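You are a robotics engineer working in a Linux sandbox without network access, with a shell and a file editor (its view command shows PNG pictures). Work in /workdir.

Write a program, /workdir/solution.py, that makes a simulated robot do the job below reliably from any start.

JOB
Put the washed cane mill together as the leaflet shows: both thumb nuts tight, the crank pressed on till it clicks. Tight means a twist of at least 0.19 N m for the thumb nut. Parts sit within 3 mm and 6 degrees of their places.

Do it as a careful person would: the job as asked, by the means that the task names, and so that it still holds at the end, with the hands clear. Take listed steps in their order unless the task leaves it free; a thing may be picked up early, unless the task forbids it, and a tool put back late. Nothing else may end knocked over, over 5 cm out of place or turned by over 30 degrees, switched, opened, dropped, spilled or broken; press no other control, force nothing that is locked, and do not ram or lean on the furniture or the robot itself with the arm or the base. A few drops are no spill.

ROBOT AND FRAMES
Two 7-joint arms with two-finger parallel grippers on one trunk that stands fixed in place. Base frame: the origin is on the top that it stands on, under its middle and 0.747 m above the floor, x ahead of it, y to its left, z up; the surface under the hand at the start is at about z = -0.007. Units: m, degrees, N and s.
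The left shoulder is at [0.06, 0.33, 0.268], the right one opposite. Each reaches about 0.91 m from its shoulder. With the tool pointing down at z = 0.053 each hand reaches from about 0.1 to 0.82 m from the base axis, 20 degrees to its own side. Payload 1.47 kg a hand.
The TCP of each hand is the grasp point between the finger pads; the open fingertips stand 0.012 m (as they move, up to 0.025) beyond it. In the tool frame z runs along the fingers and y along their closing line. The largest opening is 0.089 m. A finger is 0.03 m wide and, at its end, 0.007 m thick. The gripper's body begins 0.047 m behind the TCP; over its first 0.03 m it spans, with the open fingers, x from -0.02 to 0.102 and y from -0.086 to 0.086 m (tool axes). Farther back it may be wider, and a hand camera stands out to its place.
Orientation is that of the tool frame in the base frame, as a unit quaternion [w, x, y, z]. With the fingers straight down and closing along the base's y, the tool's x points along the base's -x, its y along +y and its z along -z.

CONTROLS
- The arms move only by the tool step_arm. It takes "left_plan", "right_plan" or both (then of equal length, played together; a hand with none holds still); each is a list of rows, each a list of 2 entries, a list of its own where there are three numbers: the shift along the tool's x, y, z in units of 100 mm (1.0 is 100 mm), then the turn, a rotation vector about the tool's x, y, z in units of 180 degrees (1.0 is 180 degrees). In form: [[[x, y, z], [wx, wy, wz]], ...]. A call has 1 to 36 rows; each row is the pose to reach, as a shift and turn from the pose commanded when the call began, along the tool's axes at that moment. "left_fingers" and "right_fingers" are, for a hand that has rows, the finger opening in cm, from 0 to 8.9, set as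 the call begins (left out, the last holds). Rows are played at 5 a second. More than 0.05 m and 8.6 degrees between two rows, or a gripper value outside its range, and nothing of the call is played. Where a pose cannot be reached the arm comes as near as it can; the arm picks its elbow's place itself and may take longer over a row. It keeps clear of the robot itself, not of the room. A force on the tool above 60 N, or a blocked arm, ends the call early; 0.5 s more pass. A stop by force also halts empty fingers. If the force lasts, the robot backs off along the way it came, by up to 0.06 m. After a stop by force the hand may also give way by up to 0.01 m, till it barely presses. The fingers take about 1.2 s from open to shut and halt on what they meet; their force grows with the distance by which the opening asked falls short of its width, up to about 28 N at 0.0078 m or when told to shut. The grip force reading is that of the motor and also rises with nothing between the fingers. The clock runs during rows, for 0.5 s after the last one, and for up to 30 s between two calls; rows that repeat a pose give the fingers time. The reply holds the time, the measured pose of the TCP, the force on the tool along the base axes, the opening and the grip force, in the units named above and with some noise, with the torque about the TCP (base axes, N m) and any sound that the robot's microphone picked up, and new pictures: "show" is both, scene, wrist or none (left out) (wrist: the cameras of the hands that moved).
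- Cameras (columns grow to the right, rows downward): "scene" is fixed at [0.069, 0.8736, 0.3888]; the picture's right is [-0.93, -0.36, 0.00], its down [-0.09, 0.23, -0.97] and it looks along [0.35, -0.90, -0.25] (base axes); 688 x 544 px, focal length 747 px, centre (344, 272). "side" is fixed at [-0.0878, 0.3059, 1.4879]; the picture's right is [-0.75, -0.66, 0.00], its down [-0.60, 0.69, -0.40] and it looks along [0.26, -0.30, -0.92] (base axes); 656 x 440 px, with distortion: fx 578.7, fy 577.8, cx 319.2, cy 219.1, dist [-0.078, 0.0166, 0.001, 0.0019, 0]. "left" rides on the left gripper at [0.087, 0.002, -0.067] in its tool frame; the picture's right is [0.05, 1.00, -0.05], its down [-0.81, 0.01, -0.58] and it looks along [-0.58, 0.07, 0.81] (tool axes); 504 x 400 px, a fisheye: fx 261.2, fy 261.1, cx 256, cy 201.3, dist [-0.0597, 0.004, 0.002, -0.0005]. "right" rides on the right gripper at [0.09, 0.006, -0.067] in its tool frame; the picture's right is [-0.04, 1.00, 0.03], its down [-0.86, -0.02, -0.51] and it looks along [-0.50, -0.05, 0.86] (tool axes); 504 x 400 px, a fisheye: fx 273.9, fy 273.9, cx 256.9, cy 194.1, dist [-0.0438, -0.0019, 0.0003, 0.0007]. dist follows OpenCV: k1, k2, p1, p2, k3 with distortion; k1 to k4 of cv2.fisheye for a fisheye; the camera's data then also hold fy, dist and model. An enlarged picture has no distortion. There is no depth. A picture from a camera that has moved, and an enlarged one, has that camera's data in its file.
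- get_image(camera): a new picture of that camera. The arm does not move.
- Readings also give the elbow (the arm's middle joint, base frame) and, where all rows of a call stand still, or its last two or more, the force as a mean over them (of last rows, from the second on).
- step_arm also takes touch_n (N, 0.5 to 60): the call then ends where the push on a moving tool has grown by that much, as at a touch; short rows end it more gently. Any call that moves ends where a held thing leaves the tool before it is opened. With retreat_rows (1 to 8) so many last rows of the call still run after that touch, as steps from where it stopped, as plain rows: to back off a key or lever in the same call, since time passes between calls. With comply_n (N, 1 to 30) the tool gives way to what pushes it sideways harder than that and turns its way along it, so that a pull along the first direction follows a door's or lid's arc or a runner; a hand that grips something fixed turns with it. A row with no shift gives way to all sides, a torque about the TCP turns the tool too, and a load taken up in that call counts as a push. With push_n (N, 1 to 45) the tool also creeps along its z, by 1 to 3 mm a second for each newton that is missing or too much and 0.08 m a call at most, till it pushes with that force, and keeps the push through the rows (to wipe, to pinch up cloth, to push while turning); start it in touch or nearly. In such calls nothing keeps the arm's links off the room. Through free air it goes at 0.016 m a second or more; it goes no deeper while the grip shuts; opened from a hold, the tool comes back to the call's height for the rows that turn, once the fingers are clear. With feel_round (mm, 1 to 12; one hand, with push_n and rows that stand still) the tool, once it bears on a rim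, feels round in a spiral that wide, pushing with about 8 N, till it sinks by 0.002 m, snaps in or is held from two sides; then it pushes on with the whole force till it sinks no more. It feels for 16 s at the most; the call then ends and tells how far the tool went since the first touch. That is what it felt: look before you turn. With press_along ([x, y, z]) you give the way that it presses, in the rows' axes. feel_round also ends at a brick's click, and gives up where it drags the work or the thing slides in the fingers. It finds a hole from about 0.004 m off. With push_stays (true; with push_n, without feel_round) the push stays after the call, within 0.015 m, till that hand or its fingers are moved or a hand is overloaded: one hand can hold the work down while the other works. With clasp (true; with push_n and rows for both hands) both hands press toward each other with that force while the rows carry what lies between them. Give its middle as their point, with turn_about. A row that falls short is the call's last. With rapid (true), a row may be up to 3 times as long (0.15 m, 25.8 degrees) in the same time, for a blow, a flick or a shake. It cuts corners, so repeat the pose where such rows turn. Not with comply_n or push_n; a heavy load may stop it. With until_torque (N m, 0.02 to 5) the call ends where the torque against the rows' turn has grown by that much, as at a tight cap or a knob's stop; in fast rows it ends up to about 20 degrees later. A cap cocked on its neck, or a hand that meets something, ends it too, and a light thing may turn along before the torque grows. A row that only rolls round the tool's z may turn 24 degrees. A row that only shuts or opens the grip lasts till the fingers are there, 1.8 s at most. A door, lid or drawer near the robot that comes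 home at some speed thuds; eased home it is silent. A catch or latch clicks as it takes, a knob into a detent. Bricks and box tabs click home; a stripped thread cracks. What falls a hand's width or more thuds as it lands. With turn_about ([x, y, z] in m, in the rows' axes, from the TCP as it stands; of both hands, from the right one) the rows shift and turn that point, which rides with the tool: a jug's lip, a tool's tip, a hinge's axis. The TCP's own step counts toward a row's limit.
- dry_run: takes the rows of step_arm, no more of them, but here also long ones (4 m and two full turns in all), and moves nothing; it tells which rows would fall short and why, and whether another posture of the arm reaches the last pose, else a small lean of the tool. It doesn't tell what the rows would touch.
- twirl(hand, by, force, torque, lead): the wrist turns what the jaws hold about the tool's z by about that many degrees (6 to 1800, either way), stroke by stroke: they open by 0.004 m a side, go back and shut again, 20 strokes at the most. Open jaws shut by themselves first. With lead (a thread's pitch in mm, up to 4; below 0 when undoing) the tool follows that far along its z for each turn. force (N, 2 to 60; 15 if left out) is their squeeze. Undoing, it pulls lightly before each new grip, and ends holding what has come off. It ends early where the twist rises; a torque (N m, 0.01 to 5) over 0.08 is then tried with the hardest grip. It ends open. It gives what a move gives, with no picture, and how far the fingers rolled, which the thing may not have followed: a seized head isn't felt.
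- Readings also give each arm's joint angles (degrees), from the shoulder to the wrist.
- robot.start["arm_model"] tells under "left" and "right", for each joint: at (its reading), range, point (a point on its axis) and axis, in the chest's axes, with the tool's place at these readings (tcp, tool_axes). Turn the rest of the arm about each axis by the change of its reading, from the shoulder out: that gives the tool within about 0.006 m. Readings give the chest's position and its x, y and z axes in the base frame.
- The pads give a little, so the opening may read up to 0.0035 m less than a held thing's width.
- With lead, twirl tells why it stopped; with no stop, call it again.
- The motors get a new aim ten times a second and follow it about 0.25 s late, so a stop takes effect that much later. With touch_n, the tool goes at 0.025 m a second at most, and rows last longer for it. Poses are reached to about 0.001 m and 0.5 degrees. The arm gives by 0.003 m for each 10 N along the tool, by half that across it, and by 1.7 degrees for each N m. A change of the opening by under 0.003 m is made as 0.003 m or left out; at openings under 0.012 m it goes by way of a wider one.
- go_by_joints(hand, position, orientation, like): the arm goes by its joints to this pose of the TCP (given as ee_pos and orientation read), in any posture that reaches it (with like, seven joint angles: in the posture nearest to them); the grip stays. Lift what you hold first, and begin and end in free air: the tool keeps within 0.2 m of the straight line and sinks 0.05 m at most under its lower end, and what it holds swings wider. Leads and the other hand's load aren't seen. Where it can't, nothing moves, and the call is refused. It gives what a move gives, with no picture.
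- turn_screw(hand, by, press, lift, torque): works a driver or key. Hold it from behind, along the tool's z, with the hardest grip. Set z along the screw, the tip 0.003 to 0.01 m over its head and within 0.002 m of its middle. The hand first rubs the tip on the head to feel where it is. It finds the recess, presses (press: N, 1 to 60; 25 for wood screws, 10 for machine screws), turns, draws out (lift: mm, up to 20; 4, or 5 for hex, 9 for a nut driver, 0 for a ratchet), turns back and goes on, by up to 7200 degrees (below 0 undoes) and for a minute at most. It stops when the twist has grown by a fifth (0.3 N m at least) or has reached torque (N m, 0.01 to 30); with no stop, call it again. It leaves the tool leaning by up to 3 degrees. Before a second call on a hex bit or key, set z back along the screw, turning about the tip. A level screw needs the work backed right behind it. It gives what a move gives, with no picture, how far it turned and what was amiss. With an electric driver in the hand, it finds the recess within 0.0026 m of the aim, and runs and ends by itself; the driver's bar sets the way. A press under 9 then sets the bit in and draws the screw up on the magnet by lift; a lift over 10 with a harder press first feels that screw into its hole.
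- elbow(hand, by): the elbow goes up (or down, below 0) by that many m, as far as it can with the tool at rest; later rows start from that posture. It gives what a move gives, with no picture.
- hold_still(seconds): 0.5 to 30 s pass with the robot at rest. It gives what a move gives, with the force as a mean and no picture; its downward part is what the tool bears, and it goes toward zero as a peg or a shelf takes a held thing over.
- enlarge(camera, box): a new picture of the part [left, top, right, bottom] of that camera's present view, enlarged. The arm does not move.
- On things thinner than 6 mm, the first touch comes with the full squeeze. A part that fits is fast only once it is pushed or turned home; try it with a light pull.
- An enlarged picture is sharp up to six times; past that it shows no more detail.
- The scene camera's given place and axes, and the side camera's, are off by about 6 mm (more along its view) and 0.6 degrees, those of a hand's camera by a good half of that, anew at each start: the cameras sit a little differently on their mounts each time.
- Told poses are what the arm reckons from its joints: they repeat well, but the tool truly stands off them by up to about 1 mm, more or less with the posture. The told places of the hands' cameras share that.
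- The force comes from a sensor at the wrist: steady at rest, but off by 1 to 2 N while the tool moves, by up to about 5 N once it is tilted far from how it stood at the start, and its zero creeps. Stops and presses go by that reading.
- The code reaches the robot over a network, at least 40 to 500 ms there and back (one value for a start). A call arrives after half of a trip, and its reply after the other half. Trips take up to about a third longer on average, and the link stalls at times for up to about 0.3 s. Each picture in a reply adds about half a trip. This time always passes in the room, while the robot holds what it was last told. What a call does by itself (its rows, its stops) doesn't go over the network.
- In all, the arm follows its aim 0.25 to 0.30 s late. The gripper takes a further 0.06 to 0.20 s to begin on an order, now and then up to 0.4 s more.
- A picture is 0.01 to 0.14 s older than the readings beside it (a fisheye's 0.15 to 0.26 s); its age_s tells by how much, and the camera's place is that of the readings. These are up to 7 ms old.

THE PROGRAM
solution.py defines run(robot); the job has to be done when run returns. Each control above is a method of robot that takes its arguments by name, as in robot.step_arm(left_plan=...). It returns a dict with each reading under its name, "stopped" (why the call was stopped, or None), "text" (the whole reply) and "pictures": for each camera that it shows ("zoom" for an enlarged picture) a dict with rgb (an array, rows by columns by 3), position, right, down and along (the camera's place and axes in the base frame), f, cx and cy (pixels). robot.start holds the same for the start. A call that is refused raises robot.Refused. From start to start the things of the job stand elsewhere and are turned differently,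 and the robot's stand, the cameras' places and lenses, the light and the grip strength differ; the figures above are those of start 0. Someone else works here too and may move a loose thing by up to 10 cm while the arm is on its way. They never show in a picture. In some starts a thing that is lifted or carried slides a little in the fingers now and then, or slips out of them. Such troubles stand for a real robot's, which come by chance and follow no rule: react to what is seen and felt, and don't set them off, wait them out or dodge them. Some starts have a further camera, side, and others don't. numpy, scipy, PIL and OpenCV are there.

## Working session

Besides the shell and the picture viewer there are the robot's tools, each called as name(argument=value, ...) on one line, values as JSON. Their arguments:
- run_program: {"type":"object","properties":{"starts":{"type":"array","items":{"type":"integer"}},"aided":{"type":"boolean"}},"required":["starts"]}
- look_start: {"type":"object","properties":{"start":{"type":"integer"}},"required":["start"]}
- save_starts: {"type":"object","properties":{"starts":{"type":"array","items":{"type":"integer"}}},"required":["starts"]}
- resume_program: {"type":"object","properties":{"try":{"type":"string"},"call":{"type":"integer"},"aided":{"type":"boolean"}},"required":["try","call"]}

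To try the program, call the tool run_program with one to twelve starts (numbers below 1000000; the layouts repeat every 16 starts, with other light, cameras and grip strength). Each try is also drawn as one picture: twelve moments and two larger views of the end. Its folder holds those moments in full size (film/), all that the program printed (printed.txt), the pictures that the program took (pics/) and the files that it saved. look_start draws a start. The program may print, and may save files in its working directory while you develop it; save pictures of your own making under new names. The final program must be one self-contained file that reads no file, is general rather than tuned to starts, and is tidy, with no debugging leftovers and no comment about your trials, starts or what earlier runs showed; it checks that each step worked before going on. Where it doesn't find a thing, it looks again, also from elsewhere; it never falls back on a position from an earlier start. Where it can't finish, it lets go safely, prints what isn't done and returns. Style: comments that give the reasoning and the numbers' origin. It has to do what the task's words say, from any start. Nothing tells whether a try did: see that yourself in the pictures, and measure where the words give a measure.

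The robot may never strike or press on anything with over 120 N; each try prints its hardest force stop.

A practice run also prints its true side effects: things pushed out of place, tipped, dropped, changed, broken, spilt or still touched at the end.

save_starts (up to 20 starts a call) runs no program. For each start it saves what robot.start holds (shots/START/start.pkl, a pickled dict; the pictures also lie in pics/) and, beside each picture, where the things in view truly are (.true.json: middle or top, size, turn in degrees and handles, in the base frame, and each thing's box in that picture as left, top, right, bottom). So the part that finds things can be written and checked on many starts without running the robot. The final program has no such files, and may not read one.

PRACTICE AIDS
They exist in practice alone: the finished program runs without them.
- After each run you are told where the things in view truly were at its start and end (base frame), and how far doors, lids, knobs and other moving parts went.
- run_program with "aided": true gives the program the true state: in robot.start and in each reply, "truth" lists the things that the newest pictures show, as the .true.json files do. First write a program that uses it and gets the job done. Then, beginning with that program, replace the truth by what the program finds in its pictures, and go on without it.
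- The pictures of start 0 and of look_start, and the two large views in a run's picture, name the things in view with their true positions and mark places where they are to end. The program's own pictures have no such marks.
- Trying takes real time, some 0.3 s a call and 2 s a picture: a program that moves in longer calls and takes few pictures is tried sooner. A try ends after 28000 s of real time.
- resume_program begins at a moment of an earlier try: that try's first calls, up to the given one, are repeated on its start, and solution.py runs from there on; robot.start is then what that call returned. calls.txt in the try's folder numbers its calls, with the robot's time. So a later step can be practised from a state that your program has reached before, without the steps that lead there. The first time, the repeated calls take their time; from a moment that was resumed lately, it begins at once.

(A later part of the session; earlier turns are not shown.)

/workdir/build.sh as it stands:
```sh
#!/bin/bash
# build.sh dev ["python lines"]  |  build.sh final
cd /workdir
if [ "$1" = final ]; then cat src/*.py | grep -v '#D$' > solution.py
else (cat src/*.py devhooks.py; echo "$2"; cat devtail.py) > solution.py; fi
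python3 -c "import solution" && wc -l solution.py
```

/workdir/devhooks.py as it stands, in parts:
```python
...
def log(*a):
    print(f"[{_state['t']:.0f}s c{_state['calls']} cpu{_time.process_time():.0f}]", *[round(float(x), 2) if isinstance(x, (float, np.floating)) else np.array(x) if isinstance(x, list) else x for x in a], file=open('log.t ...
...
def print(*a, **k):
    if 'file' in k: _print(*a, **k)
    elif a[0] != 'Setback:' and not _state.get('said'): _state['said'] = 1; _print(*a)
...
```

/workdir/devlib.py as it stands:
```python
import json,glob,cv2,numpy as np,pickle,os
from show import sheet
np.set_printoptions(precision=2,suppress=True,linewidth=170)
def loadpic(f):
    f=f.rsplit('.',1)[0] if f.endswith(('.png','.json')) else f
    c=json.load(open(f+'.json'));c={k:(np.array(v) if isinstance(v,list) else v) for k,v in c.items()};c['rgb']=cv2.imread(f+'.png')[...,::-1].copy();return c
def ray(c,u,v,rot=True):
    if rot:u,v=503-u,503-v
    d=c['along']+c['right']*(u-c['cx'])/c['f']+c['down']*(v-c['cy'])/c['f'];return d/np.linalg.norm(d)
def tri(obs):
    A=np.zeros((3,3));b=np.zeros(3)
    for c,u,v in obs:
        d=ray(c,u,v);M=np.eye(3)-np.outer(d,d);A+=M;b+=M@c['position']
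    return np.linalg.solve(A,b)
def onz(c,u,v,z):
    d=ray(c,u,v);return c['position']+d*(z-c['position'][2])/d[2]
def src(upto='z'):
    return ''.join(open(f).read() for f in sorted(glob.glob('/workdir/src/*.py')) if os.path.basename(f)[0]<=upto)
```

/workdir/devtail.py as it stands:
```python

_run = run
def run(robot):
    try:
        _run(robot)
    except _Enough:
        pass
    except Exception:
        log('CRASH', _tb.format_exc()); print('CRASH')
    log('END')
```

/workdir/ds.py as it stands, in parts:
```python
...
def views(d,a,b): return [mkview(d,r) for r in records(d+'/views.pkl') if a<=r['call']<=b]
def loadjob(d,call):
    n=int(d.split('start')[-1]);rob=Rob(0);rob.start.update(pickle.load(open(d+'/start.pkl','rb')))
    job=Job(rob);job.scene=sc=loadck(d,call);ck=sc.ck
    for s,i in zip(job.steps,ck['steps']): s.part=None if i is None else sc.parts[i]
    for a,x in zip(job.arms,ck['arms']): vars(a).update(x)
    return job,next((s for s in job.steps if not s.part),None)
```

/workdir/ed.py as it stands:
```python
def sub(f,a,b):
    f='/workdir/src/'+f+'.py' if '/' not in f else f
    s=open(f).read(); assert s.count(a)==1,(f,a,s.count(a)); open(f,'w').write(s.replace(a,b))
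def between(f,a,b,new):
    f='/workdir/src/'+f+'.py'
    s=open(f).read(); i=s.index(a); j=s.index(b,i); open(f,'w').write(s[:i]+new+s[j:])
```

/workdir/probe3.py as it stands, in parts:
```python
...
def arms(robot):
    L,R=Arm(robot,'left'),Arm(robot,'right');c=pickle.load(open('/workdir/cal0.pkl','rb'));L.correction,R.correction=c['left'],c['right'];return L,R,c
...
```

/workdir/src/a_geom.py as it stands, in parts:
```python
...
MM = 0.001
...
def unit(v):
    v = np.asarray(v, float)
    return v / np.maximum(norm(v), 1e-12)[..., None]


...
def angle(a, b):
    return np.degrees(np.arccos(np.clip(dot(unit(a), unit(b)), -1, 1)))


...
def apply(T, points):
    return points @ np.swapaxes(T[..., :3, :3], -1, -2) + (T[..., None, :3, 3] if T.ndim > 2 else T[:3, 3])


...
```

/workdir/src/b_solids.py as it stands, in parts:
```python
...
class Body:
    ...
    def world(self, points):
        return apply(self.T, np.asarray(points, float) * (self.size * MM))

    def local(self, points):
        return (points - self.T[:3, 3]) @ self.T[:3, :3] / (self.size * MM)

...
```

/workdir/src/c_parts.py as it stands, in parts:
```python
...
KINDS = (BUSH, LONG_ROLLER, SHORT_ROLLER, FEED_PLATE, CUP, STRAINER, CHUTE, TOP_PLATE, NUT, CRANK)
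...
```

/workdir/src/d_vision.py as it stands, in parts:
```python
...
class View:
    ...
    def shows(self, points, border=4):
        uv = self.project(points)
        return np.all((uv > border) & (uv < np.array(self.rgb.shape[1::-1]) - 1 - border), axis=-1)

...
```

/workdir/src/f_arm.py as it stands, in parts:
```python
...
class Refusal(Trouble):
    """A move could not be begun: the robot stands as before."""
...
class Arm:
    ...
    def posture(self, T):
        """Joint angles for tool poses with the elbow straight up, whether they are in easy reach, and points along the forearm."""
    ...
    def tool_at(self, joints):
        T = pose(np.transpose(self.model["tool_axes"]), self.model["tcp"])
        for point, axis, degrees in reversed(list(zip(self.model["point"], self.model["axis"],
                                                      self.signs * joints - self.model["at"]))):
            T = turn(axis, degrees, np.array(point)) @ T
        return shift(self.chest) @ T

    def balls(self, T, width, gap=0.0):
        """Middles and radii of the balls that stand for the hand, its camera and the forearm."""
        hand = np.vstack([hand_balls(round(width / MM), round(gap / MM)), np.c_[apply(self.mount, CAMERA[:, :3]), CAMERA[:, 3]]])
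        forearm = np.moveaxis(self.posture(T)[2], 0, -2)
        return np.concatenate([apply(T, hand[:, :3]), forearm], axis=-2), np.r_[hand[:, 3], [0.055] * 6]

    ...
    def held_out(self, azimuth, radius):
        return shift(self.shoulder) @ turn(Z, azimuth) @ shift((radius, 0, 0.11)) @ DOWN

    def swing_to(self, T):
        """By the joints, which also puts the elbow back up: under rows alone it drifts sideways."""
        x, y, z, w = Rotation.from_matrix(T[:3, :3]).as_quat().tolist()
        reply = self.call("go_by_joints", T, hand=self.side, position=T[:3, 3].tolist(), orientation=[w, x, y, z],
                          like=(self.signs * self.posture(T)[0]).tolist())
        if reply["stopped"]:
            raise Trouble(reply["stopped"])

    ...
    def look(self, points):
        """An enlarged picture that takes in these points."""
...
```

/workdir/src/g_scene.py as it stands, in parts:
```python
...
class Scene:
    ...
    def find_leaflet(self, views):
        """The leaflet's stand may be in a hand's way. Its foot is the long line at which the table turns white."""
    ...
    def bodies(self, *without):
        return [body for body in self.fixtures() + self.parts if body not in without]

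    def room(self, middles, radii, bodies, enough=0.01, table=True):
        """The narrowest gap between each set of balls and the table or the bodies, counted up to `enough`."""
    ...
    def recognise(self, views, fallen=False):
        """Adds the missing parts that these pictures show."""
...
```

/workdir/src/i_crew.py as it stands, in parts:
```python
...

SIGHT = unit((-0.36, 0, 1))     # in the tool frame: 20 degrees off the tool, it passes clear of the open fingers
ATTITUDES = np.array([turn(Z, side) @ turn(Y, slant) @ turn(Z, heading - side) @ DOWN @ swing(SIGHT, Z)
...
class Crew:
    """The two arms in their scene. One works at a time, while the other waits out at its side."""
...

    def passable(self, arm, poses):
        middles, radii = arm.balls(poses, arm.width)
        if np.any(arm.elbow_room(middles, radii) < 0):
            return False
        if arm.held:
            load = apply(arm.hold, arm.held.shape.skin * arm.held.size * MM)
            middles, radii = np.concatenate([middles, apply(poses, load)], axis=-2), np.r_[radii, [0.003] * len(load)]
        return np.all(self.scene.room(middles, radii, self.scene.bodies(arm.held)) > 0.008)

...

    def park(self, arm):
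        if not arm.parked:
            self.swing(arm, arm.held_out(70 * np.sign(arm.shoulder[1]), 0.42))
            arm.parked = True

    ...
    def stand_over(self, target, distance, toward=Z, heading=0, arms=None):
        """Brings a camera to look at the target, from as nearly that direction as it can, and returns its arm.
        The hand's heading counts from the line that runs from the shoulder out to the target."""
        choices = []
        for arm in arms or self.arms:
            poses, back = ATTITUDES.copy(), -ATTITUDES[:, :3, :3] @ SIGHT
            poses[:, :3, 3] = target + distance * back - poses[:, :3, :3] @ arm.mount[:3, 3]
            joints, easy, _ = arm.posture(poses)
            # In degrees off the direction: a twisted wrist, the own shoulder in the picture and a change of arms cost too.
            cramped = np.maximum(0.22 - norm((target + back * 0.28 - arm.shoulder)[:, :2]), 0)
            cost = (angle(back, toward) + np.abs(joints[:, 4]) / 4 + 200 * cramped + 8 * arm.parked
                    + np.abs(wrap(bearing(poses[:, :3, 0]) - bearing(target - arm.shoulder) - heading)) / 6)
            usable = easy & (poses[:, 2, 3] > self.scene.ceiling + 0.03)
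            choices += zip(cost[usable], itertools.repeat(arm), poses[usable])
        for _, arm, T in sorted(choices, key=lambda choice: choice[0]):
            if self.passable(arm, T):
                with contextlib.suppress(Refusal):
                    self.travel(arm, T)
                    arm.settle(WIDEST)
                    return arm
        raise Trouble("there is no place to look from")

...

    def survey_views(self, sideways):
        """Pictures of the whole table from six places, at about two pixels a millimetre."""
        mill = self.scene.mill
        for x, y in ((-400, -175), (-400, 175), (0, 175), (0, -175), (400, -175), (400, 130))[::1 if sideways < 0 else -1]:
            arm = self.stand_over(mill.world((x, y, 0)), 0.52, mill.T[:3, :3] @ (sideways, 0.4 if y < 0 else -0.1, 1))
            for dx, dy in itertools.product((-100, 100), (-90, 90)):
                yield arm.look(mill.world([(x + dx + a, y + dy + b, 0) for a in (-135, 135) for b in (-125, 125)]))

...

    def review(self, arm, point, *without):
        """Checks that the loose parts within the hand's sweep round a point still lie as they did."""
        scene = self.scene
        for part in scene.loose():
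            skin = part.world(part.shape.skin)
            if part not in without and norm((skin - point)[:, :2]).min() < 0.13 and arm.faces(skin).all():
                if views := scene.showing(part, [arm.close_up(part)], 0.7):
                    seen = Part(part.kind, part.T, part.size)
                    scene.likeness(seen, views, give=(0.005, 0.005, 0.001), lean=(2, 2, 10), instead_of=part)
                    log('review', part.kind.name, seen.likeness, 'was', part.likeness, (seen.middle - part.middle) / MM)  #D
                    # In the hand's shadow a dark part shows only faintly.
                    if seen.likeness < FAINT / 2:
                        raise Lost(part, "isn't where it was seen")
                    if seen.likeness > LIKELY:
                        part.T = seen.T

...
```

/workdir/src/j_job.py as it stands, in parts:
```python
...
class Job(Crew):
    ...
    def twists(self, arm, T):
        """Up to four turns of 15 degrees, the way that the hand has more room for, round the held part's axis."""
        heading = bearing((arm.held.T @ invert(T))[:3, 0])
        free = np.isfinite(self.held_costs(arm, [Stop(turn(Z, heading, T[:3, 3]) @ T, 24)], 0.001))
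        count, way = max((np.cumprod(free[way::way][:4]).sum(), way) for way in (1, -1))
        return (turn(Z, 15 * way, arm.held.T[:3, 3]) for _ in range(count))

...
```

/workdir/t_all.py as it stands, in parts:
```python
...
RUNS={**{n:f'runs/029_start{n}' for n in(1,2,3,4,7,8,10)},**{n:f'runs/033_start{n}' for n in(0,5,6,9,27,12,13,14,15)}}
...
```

```bash
cd /workdir && export OPENBLAS_NUM_THREADS=1 && python3 - <<'E'
from ed import *
between('i_crew','    def passable(self','    def park(self','''    def clearance(self, arm, poses):
        """The narrowest gap round the arm and its load in these poses, counted up to what is ample."""
        middles, radii = arm.balls(poses, arm.width)
        elbow_room = arm.elbow_room(middles, radii).min()
        if arm.held:
            load = apply(arm.hold, arm.held.shape.skin * arm.held.size * MM)
            middles, radii = np.concatenate([middles, apply(poses, load)], axis=-2), np.r_[radii, [0.003] * len(load)]
        return min(elbow_room + AMPLE, self.scene.room(middles, radii, self.scene.bodies(arm.held), enough=AMPLE).min())

    def swing(self, arm, T):
        """Swings over to T: directly if that way is free, else with the hand held out level on the way."""
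        def clearance(stops):
            postures = [arm.joints] + [arm.posture(stop)[0] for stop in stops]
            way = [arm.tool_at(joints) for a, b in itertools.pairwise(postures) for joints in np.linspace(a, b, 14)[1:]]
            return self.clearance(arm, np.array(way[:-1]))

        # Held out further inward than 55 degrees, the hand would meet the pole between the arms.
        outward = np.sign(arm.shoulder[1])
        azimuths = [outward * max(outward * azimuth, -55) for azimuth in (arm.joints[0], arm.posture(T)[0][0])]
        near, far = ([arm.held_out(azimuth, radius) for azimuth in azimuths] for radius in (0.3, 0.42))
        ways = [[T], *([stop, T] for stop in near + far), [*near, T], [*far, T]]
        while len(ways) > 3:
            stops = next((way for way in ways if clearance(way) == AMPLE), None) or max(ways, key=clearance)
            if len(stops) > 1 or clearance(stops) < AMPLE: log('via', len(stops), clearance(stops) / MM)  #D
            with contextlib.suppress(Refusal):
                for stop in stops:
                    arm.swing_to(stop)
                return
            ways = [way for way in ways if way is not stops]
        arm.shunned.append(T)
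        raise Refusal("the arm finds no way there")

''')
sub('i_crew','if self.passable(arm, T):','if self.clearance(arm, T) == AMPLE:')
sub('i_crew','''SIGHT = unit(''','''AMPLE = 0.008                   # clearance for a swing: arm_model is good to 6 mm
SIGHT = unit(''')
E
grep -n passable src/*.py
grep -v "home\|host\|hold\| in (\|review\|pressed\|via\|found\|locate\|twist" runs/033_start103/log.txt | cut -c1-150 | sed -n 8,100p
```

```text
[119s c125 cpu45] == mess thumb nut 8.99
[170s c137 cpu45] closed 27.6 for 27.58 [-0.2  0.2  0. ]
[188s c149 cpu45] down [-0.   -0.14 -1.28] [-0.7  0.2  1.1]
[193s c151 cpu47] TROUBLE mess: no route
[193s c151 cpu49] == mess thumb nut 10.49
[214s c161 cpu49] closed 27.6 for 27.58 [-0.4 -0.1  0.3]
[230s c170 cpu49] down [-0.08 -0.44 -3.  ] [-0.3  0.2  0.9]
[236s c172 cpu49] == mess thumb nut 11.65
[241s c177 cpu49] TROUBLE the thumb nut isn't where it was seen
[249s c189 cpu61] == mess feed plate 12.33
[269s c197 cpu61] TROUBLE the feed plate looks different from near by
[269s c197 cpu65] == mess chute 14.27
[288s c208 cpu65] TROUBLE the chute lies otherwise than it seemed
[292s c209 cpu67] == mess strainer 9.92
[308s c220 cpu67] closed 50.8 for 50.86 [0.  0.6 0.5]
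[308s c221 cpu67] TROUBLE the strainer slipped out of the fingers
[326s c236 cpu67] messed feed plate [ 310.27 -357.82   37.68] 179.42
[326s c236 cpu67] messed chute [ 269.17 -310.27   13.98] 17.36
[326s c236 cpu67] messed thumb nut [540.01 319.85  11.95] 89.95
[326s c236 cpu67] messed thumb nut [361.62 494.19  12.91] 89.2
[326s c236 cpu67] messed strainer [ 386.89 -383.89    8.36] 0.0
[396s c300 cpu90] == carry bush in the base (middle) | bush [483.22 214.56   8.52] left cost 6.55 w 26.5 lean 0.7 0.03 final
[415s c311 cpu91] closed 26.0 for 25.92 [-0.3  0.3  0.1]
[429s c323 cpu91] try (0, 0)
[439s c328 cpu91] firm 0.62 0.82
[442s c332 cpu91] sits bush 0.98 120 [-0.26  0.66  0.46] 0.1
[445s c333 cpu96] == carry bush in the base (left) | bush [500.15 119.8    8.84] left cost 6.71 w 26.5 lean 0.41 0.03 final
[461s c343 cpu96] closed 25.2 for 25.92 [-0.2  0.6 -0.4]
[475s c356 cpu96] try (0, 0)
[481s c363 cpu96] try (1, 0)
[487s c370 cpu96] try (-1, 0)
[494s c375 cpu97] sits bush 0.96 127 [-0.14  0.22 -0.86] 0.35
[496s c376 cpu101] == carry bush in the base (right) | bush [288.92 233.78  13.26] right cost 6.82 w 26.5 lean 0.0 0.03 final
[522s c388 cpu101] closed 25.2 for 25.92 [-0.1 -0.5  0.4]
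[535s c399 cpu101] try (0, 0)
[542s c406 cpu101] try (1, 0)
[548s c413 cpu101] try (-1, 0)
[555s c420 cpu102] try (2, 0)
[561s c427 cpu102] try (-2, 0)
[571s c437 cpu102] try (0.5, 0.9)
[580s c446 cpu102] try (0.5, -0.9)
[589s c455 cpu102] try (-0.5, 0.9)
[596s c462 cpu102] try (-0.5, -0.9)
[605s c471 cpu102] try (1.5, 0.9)
[611s c478 cpu103] try (1.5, -0.9)
[617s c485 cpu103] try (-1.5, 0.9)
[623s c492 cpu103] try (-1.5, -0.9)
[631s c500 cpu103] try (3, 0)
[637s c507 cpu103] try (-3, 0)
[642s c511 cpu103] TROUBLE the bush won't go in
[656s c519 cpu104] down [0.2  0.1  0.04] [-0.3 -0.5  0.8]
[661s c521 cpu107] == carry bush in the base (right) | bush [480.21 200.11   8.07] left cost 6.71 w 26.5 lean 0.08 0.03 final
[684s c532 cpu108] closed 26.0 for 25.92 [-0.4 -0.1  0. ]
[688s c535 cpu108] TROUBLE the bush slipped out of the fingers
[698s c547 cpu111] == carry bush in the base (right) | bush [352.89  93.8    8.34] right cost 7.42 w 26.5 lean 0.33 0.03 final
[718s c558 cpu111] closed 25.6 for 25.92 [-0.3 -0.3  0.6]
[718s c559 cpu111] TROUBLE the bush slipped out of the fingers
[730s c572 cpu116] == carry bush in the base (right) | bush [207.84 139.75   7.95] right cost 8.29 w 26.5 lean 0.26 0.03 final
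[748s c583 cpu116] closed 25.2 for 25.92 [ 0.1 -0.4 -0.1]
[761s c597 cpu116] try (0, 0)
[774s c605 cpu116] firm 1.51 -0.19
[780s c610 cpu116] firm -0.19 -0.09
[783s c614 cpu116] sits bush 0.95 120 [-0.59 -0.3  -0.15] 0.29
[786s c615 cpu117] == carry long-axle roller in its bush (middle) | long-axle roller [195.58  65.92  65.34] left cost 4.43 w 11.3 lean 0.08 0.03 final
[805s c625 cpu117] closed 11.2 for 11.05 [-0.4  0.5 -0.8]
[805s c626 cpu117] TROUBLE the long-axle roller slipped out of the fingers
[892s c726 cpu129] leaflet 198
[892s c726 cpu129] [ 94 504] [227.1  212.74]
[926s c762 cpu139] leaflet 197
[926s c762 cpu139] [ 96 504] [226.96 212.35]
[993s c837 cpu155] leaflet 198
[993s c837 cpu155] [ 94 504] [227.12 212.36]
[993s c837 cpu183] TROUBLE no long-axle roller is to be seen
[1074s c911 cpu184] leaflet 198
[1074s c911 cpu184] [ 96 506] [227.06 212.9 ]
[1105s c947 cpu192] leaflet 197
[1105s c947 cpu192] [ 96 504] [227.04 212.41]
[1172s c1022 cpu206] leaflet 197
[1172s c1022 cpu206] [ 96 504] [226.97 212.38]
[1172s c1022 cpu230] TROUBLE no long-axle roller is to be seen
[1249s c1096 cpu231] leaflet 198
[1249s c1096 cpu231] [ 96 506] [227.13 213.03]
[1280s c1132 cpu238] leaflet 197
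[1280s c1132 cpu238] [ 96 504] [227.2  212.46]
[1343s c1207 cpu251] leaflet 197
[1343s c1207 cpu251] [ 96 504] [227.17 212.49]
[1343s c1207 cpu273] TROUBLE no long-axle roller is to be seen
[1418s c1281 cpu274] leaflet 198
[1418s c1281 cpu274] [ 94 504] [227.3 212.9]
[1448s c1317 cpu283] leaflet 196
[1448s c1317 cpu283] [ 98 504] [227.01 212.69]
[1516s c1392 cpu296] leaflet 197
[1516s c1392 cpu296] [ 96 504] [227.07 212.64]
```

```bash
cd /workdir && export OPENBLAS_NUM_THREADS=1 && awk '/ c376 /{f=1} / c440 /{f=0} f' runs/033_start103/log.txt | cut -d']' -f2- | cut -c1-110 | head -40; cat > t_f103.py <<'E'
from ds import *
d='runs/033_start103';job,_=loadjob(d,620);sc=job.scene
V=views(d,627,837);P=np.array([-0.008,0.101,0.025]);print(sc.mill.local(P))
V=[v for v in V if v.shows(P,-10)];print([v.r['call'] for v in V])
cv2.imwrite('v/a.png',np.hstack([cv2.resize(v.rgb,(380,380))[::-1,::-1] for v in V[:4]]+[cv2.resize(views(d,c,c)[0].rgb,(380,380))[::-1,::-1] for c in(398,)])[...,::-1])
E
python3 t_f103.py
```

```text
 home [ 0.92 -0.73  0.56] [-0.14  0.36  0.05]
 == carry bush in the base (right) | bush [288.92 233.78  13.26] right cost 6.82 w 26.5 lean 0.0 0.03 final
 via 2 True
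 review bush 0.82 was 0.83 [0.28 0.62 0.39]
 locate bush 0.96 137 [0.13 0.8  0.27] tilt 0.13 z 5.45
 home [-0.64  0.33  0.45] [-0.11  0.11 -0.11]
 locate bush 0.96 163 [-1.    0.52 -0.14] tilt 0.09 z 5.32
 home [-0.14  0.   -0.31] [-0.11  0.11 -0.11]
 closed 25.2 for 25.92 [-0.1 -0.5  0.4]
 home [ 0.36 -0.1   0.03] [-0.11  0.11 -0.11]
 hold 0.84 120 [ 0.78 -0.01  0.11] [ 0.1  -0.18  0.  ]
 hold 0.85 119 [-0.02  0.33 -0.17] [ 0.01  0.01 -0.  ]
 home [ 0.1  -0.05 -0.07] [-0.12 -0.19  0.04]
 home [-0.3   0.15  0.33] [-0.12 -0.19  0.04]
 hold 0.8 118 [-0.31 -0.   -0.06] [0.02 0.05 0.  ]
 host 0.76 247 [-0.51 -0.24 -0.2 ]
 home [-0.15  0.28 -0.32] [-0.11 -0.2   0.07]
 try (0, 0)
 in (0, 0) [ 0.88 -0.19  5.95] [ 0.7   0.09 -0.7 ]
 in (0, 0) [ 0.9  -0.21  5.95] [ 0.85  0.11 -0.69]
 hold 0.86 101 [ 0.1   0.09 -0.14] [0.03 0.05 0.  ]
 home [-0.26 -0.44  0.47] [-0.03  0.26  0.06]
 hold 0.79 118 [-0.17  0.01  0.09] [-0.01  0.13  0.  ]
 host 0.76 248 [-0.24 -0.12 -0.33]
 home [-0.43  0.01  0.34] [0.12 0.15 0.04]
 try (1, 0)
 in (0, 0) [1.25 0.02 7.61] [0.9  0.19 1.  ]
 in (0, 0) [1.25 0.02 7.21] [ 0.58 -0.06  0.6 ]
 hold 0.83 101 [-0.22  0.15 -0.13] [ 0.    0.04 -0.  ]
 home [ 0.07 -0.27  0.98] [0.09 0.11 0.03]
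 hold 0.79 120 [0.04 0.15 0.17] [ 0.   -0.05 -0.  ]
 host 0.75 243 [-0.4  -0.31 -0.35]
 home [0.35 0.09 0.16] [0.08 0.15 0.05]
 try (-1, 0)
 in (0, 0) [-0.09  0.07  6.23] [ 0.46 -0.22 -0.9 ]
 in (0, 0) [-0.15 -0.01  6.23] [ 0.66 -0.13 -1.  ]
 hold 0.83 101 [ 0.17  0.02 -0.16] [-0.    0.07  0.  ]
 home [-0.57 -0.78 -0.32] [0.06 0.12 0.04]
 hold 0.82 120 [-0.08  0.15 -0.01] [-0.01 -0.01  0.  ]
 host 0.77 259 [-0.31 -0.07 -0.27]
[ -68.24 -306.28   26.95]
[637, 643, 644, 650, 658, 674, 705, 741, 761, 769, 785, 816]
```

View /workdir/v/a.png

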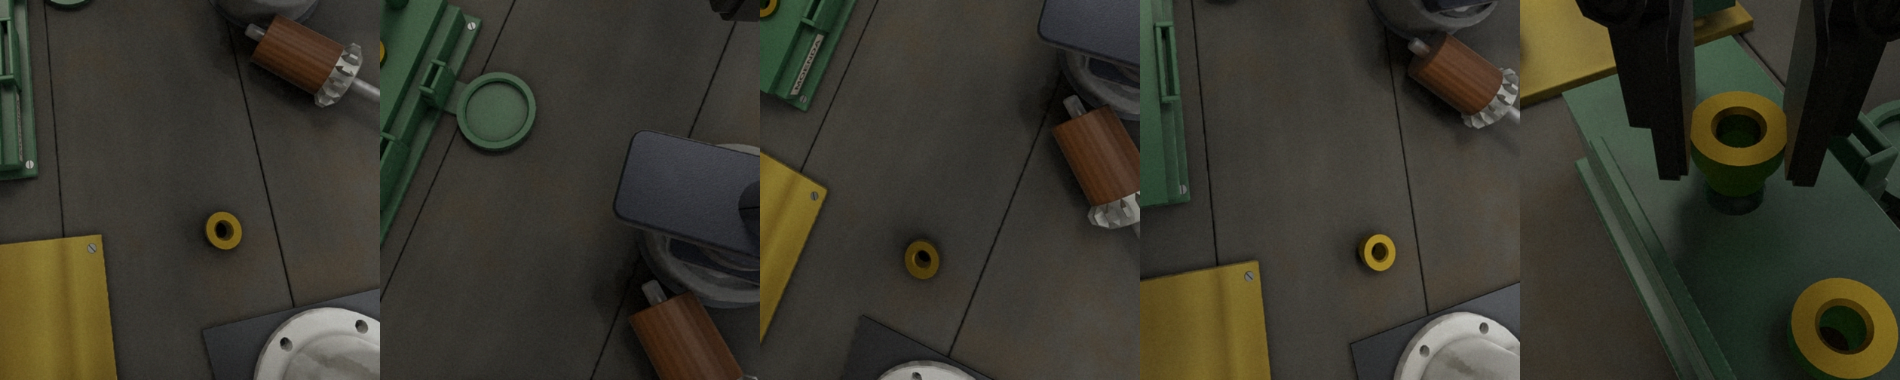

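```bash
cd /workdir && export OPENBLAS_NUM_THREADS=1 && python3 - <<'E'
from ed import *
between('i_crew','    def survey_views(self','    def review(self','''    def survey_views(self, sideways, out):
        """Pictures of the table from six places in two rows, `out` mm off the mill, at about two pixels a millimetre."""
        mill = self.scene.mill
        for x, y in ((-400, -out), (-400, out), (0, out), (0, -out), (400, -out), (400, 130))[::1 if sideways < 0 else -1]:
            arm = self.stand_over(mill.world((x, y, 0)), 0.52, mill.T[:3, :3] @ (sideways, 0.4 if y < 0 else -0.1, 1))
            for dx, dy in itertools.product((-100, 100), (-90, 90)):
                yield arm.look(mill.world([(x + dx + a, y + dy + b, 0) for a in (-135, 135) for b in (-125, 125)]))

    def survey(self, fallen=False):
        """Looks the table over from two sides. While parts are missing, it goes on out to its edges, then from low down."""
        views = []
        for sideways, out in ((0.3, 175), (0.15, 265), (0.6, 175)):
            views += [*self.survey_views(-sideways, out), *self.survey_views(sideways, out)]
            self.scene.find_leaflet(views)
            self.scene.recognise(views, fallen)
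            if not any(map(self.scene.short_of, KINDS)):
                break
            fallen = True

''')
sub('j_job','T[:3, 3]) @ T, 24)], 0.001))','T[:3, 3]) @ T, 24)], 0.002))')
E
cat > t_stn.py <<'E'
from t_all import *
np.set_printoptions(precision=0,suppress=True,linewidth=200)
def trav(self,arm,T): arm.T=T
Crew.travel=trav; Arm.settle=lambda *a:None
for n,d in RUNS.items():
    job,_=loadjob(d,None);mill=job.scene.mill;out=[]
    for x,y in ((-400,-265),(-400,265),(0,265),(0,-265),(400,-265)):
        tw=mill.T[:3,:3]@(0.15,0.4 if y<0 else -0.1,1);P=mill.world((x,y,0))
        try: a=job.stand_over(P,0.52,tw);out.append(round(angle((a.T@a.mount)[:3,3]-P,tw)))
        except Trouble: out.append('X')
    print(n,out,end='; ')
E
python3 t_stn.py; ./build.sh dev "MESS=(101,104)"
```

```text
1 [7, 6, 6, 8, 13]; 2 [7, 7, 10, 7, 11]; 3 [12, 7, 5, 8, 12]; 4 [8, 5, 5, 7, 7]; 7 [7, 5, 6, 7, 7]; 8 [11, 5, 8, 9, 9]; 10 [13, 5, 5, 7, 7]; 0 [8, 6, 6, 7, 7]; 5 [7, 10, 10, 8, 15]; 6 [8, 5, 5, 8, 12]; 9 [12, 7, 5, 8, 12]; 27 [7, 10, 12, 11, 8]; 12 [8, 5, 7, 8, 8]; 13 [7, 6, 10, 7, 12]; 14 [9, 5, 9, 9, 10]; 15 [8, 10, 7, 11, 9]; 2131 solution.py
```

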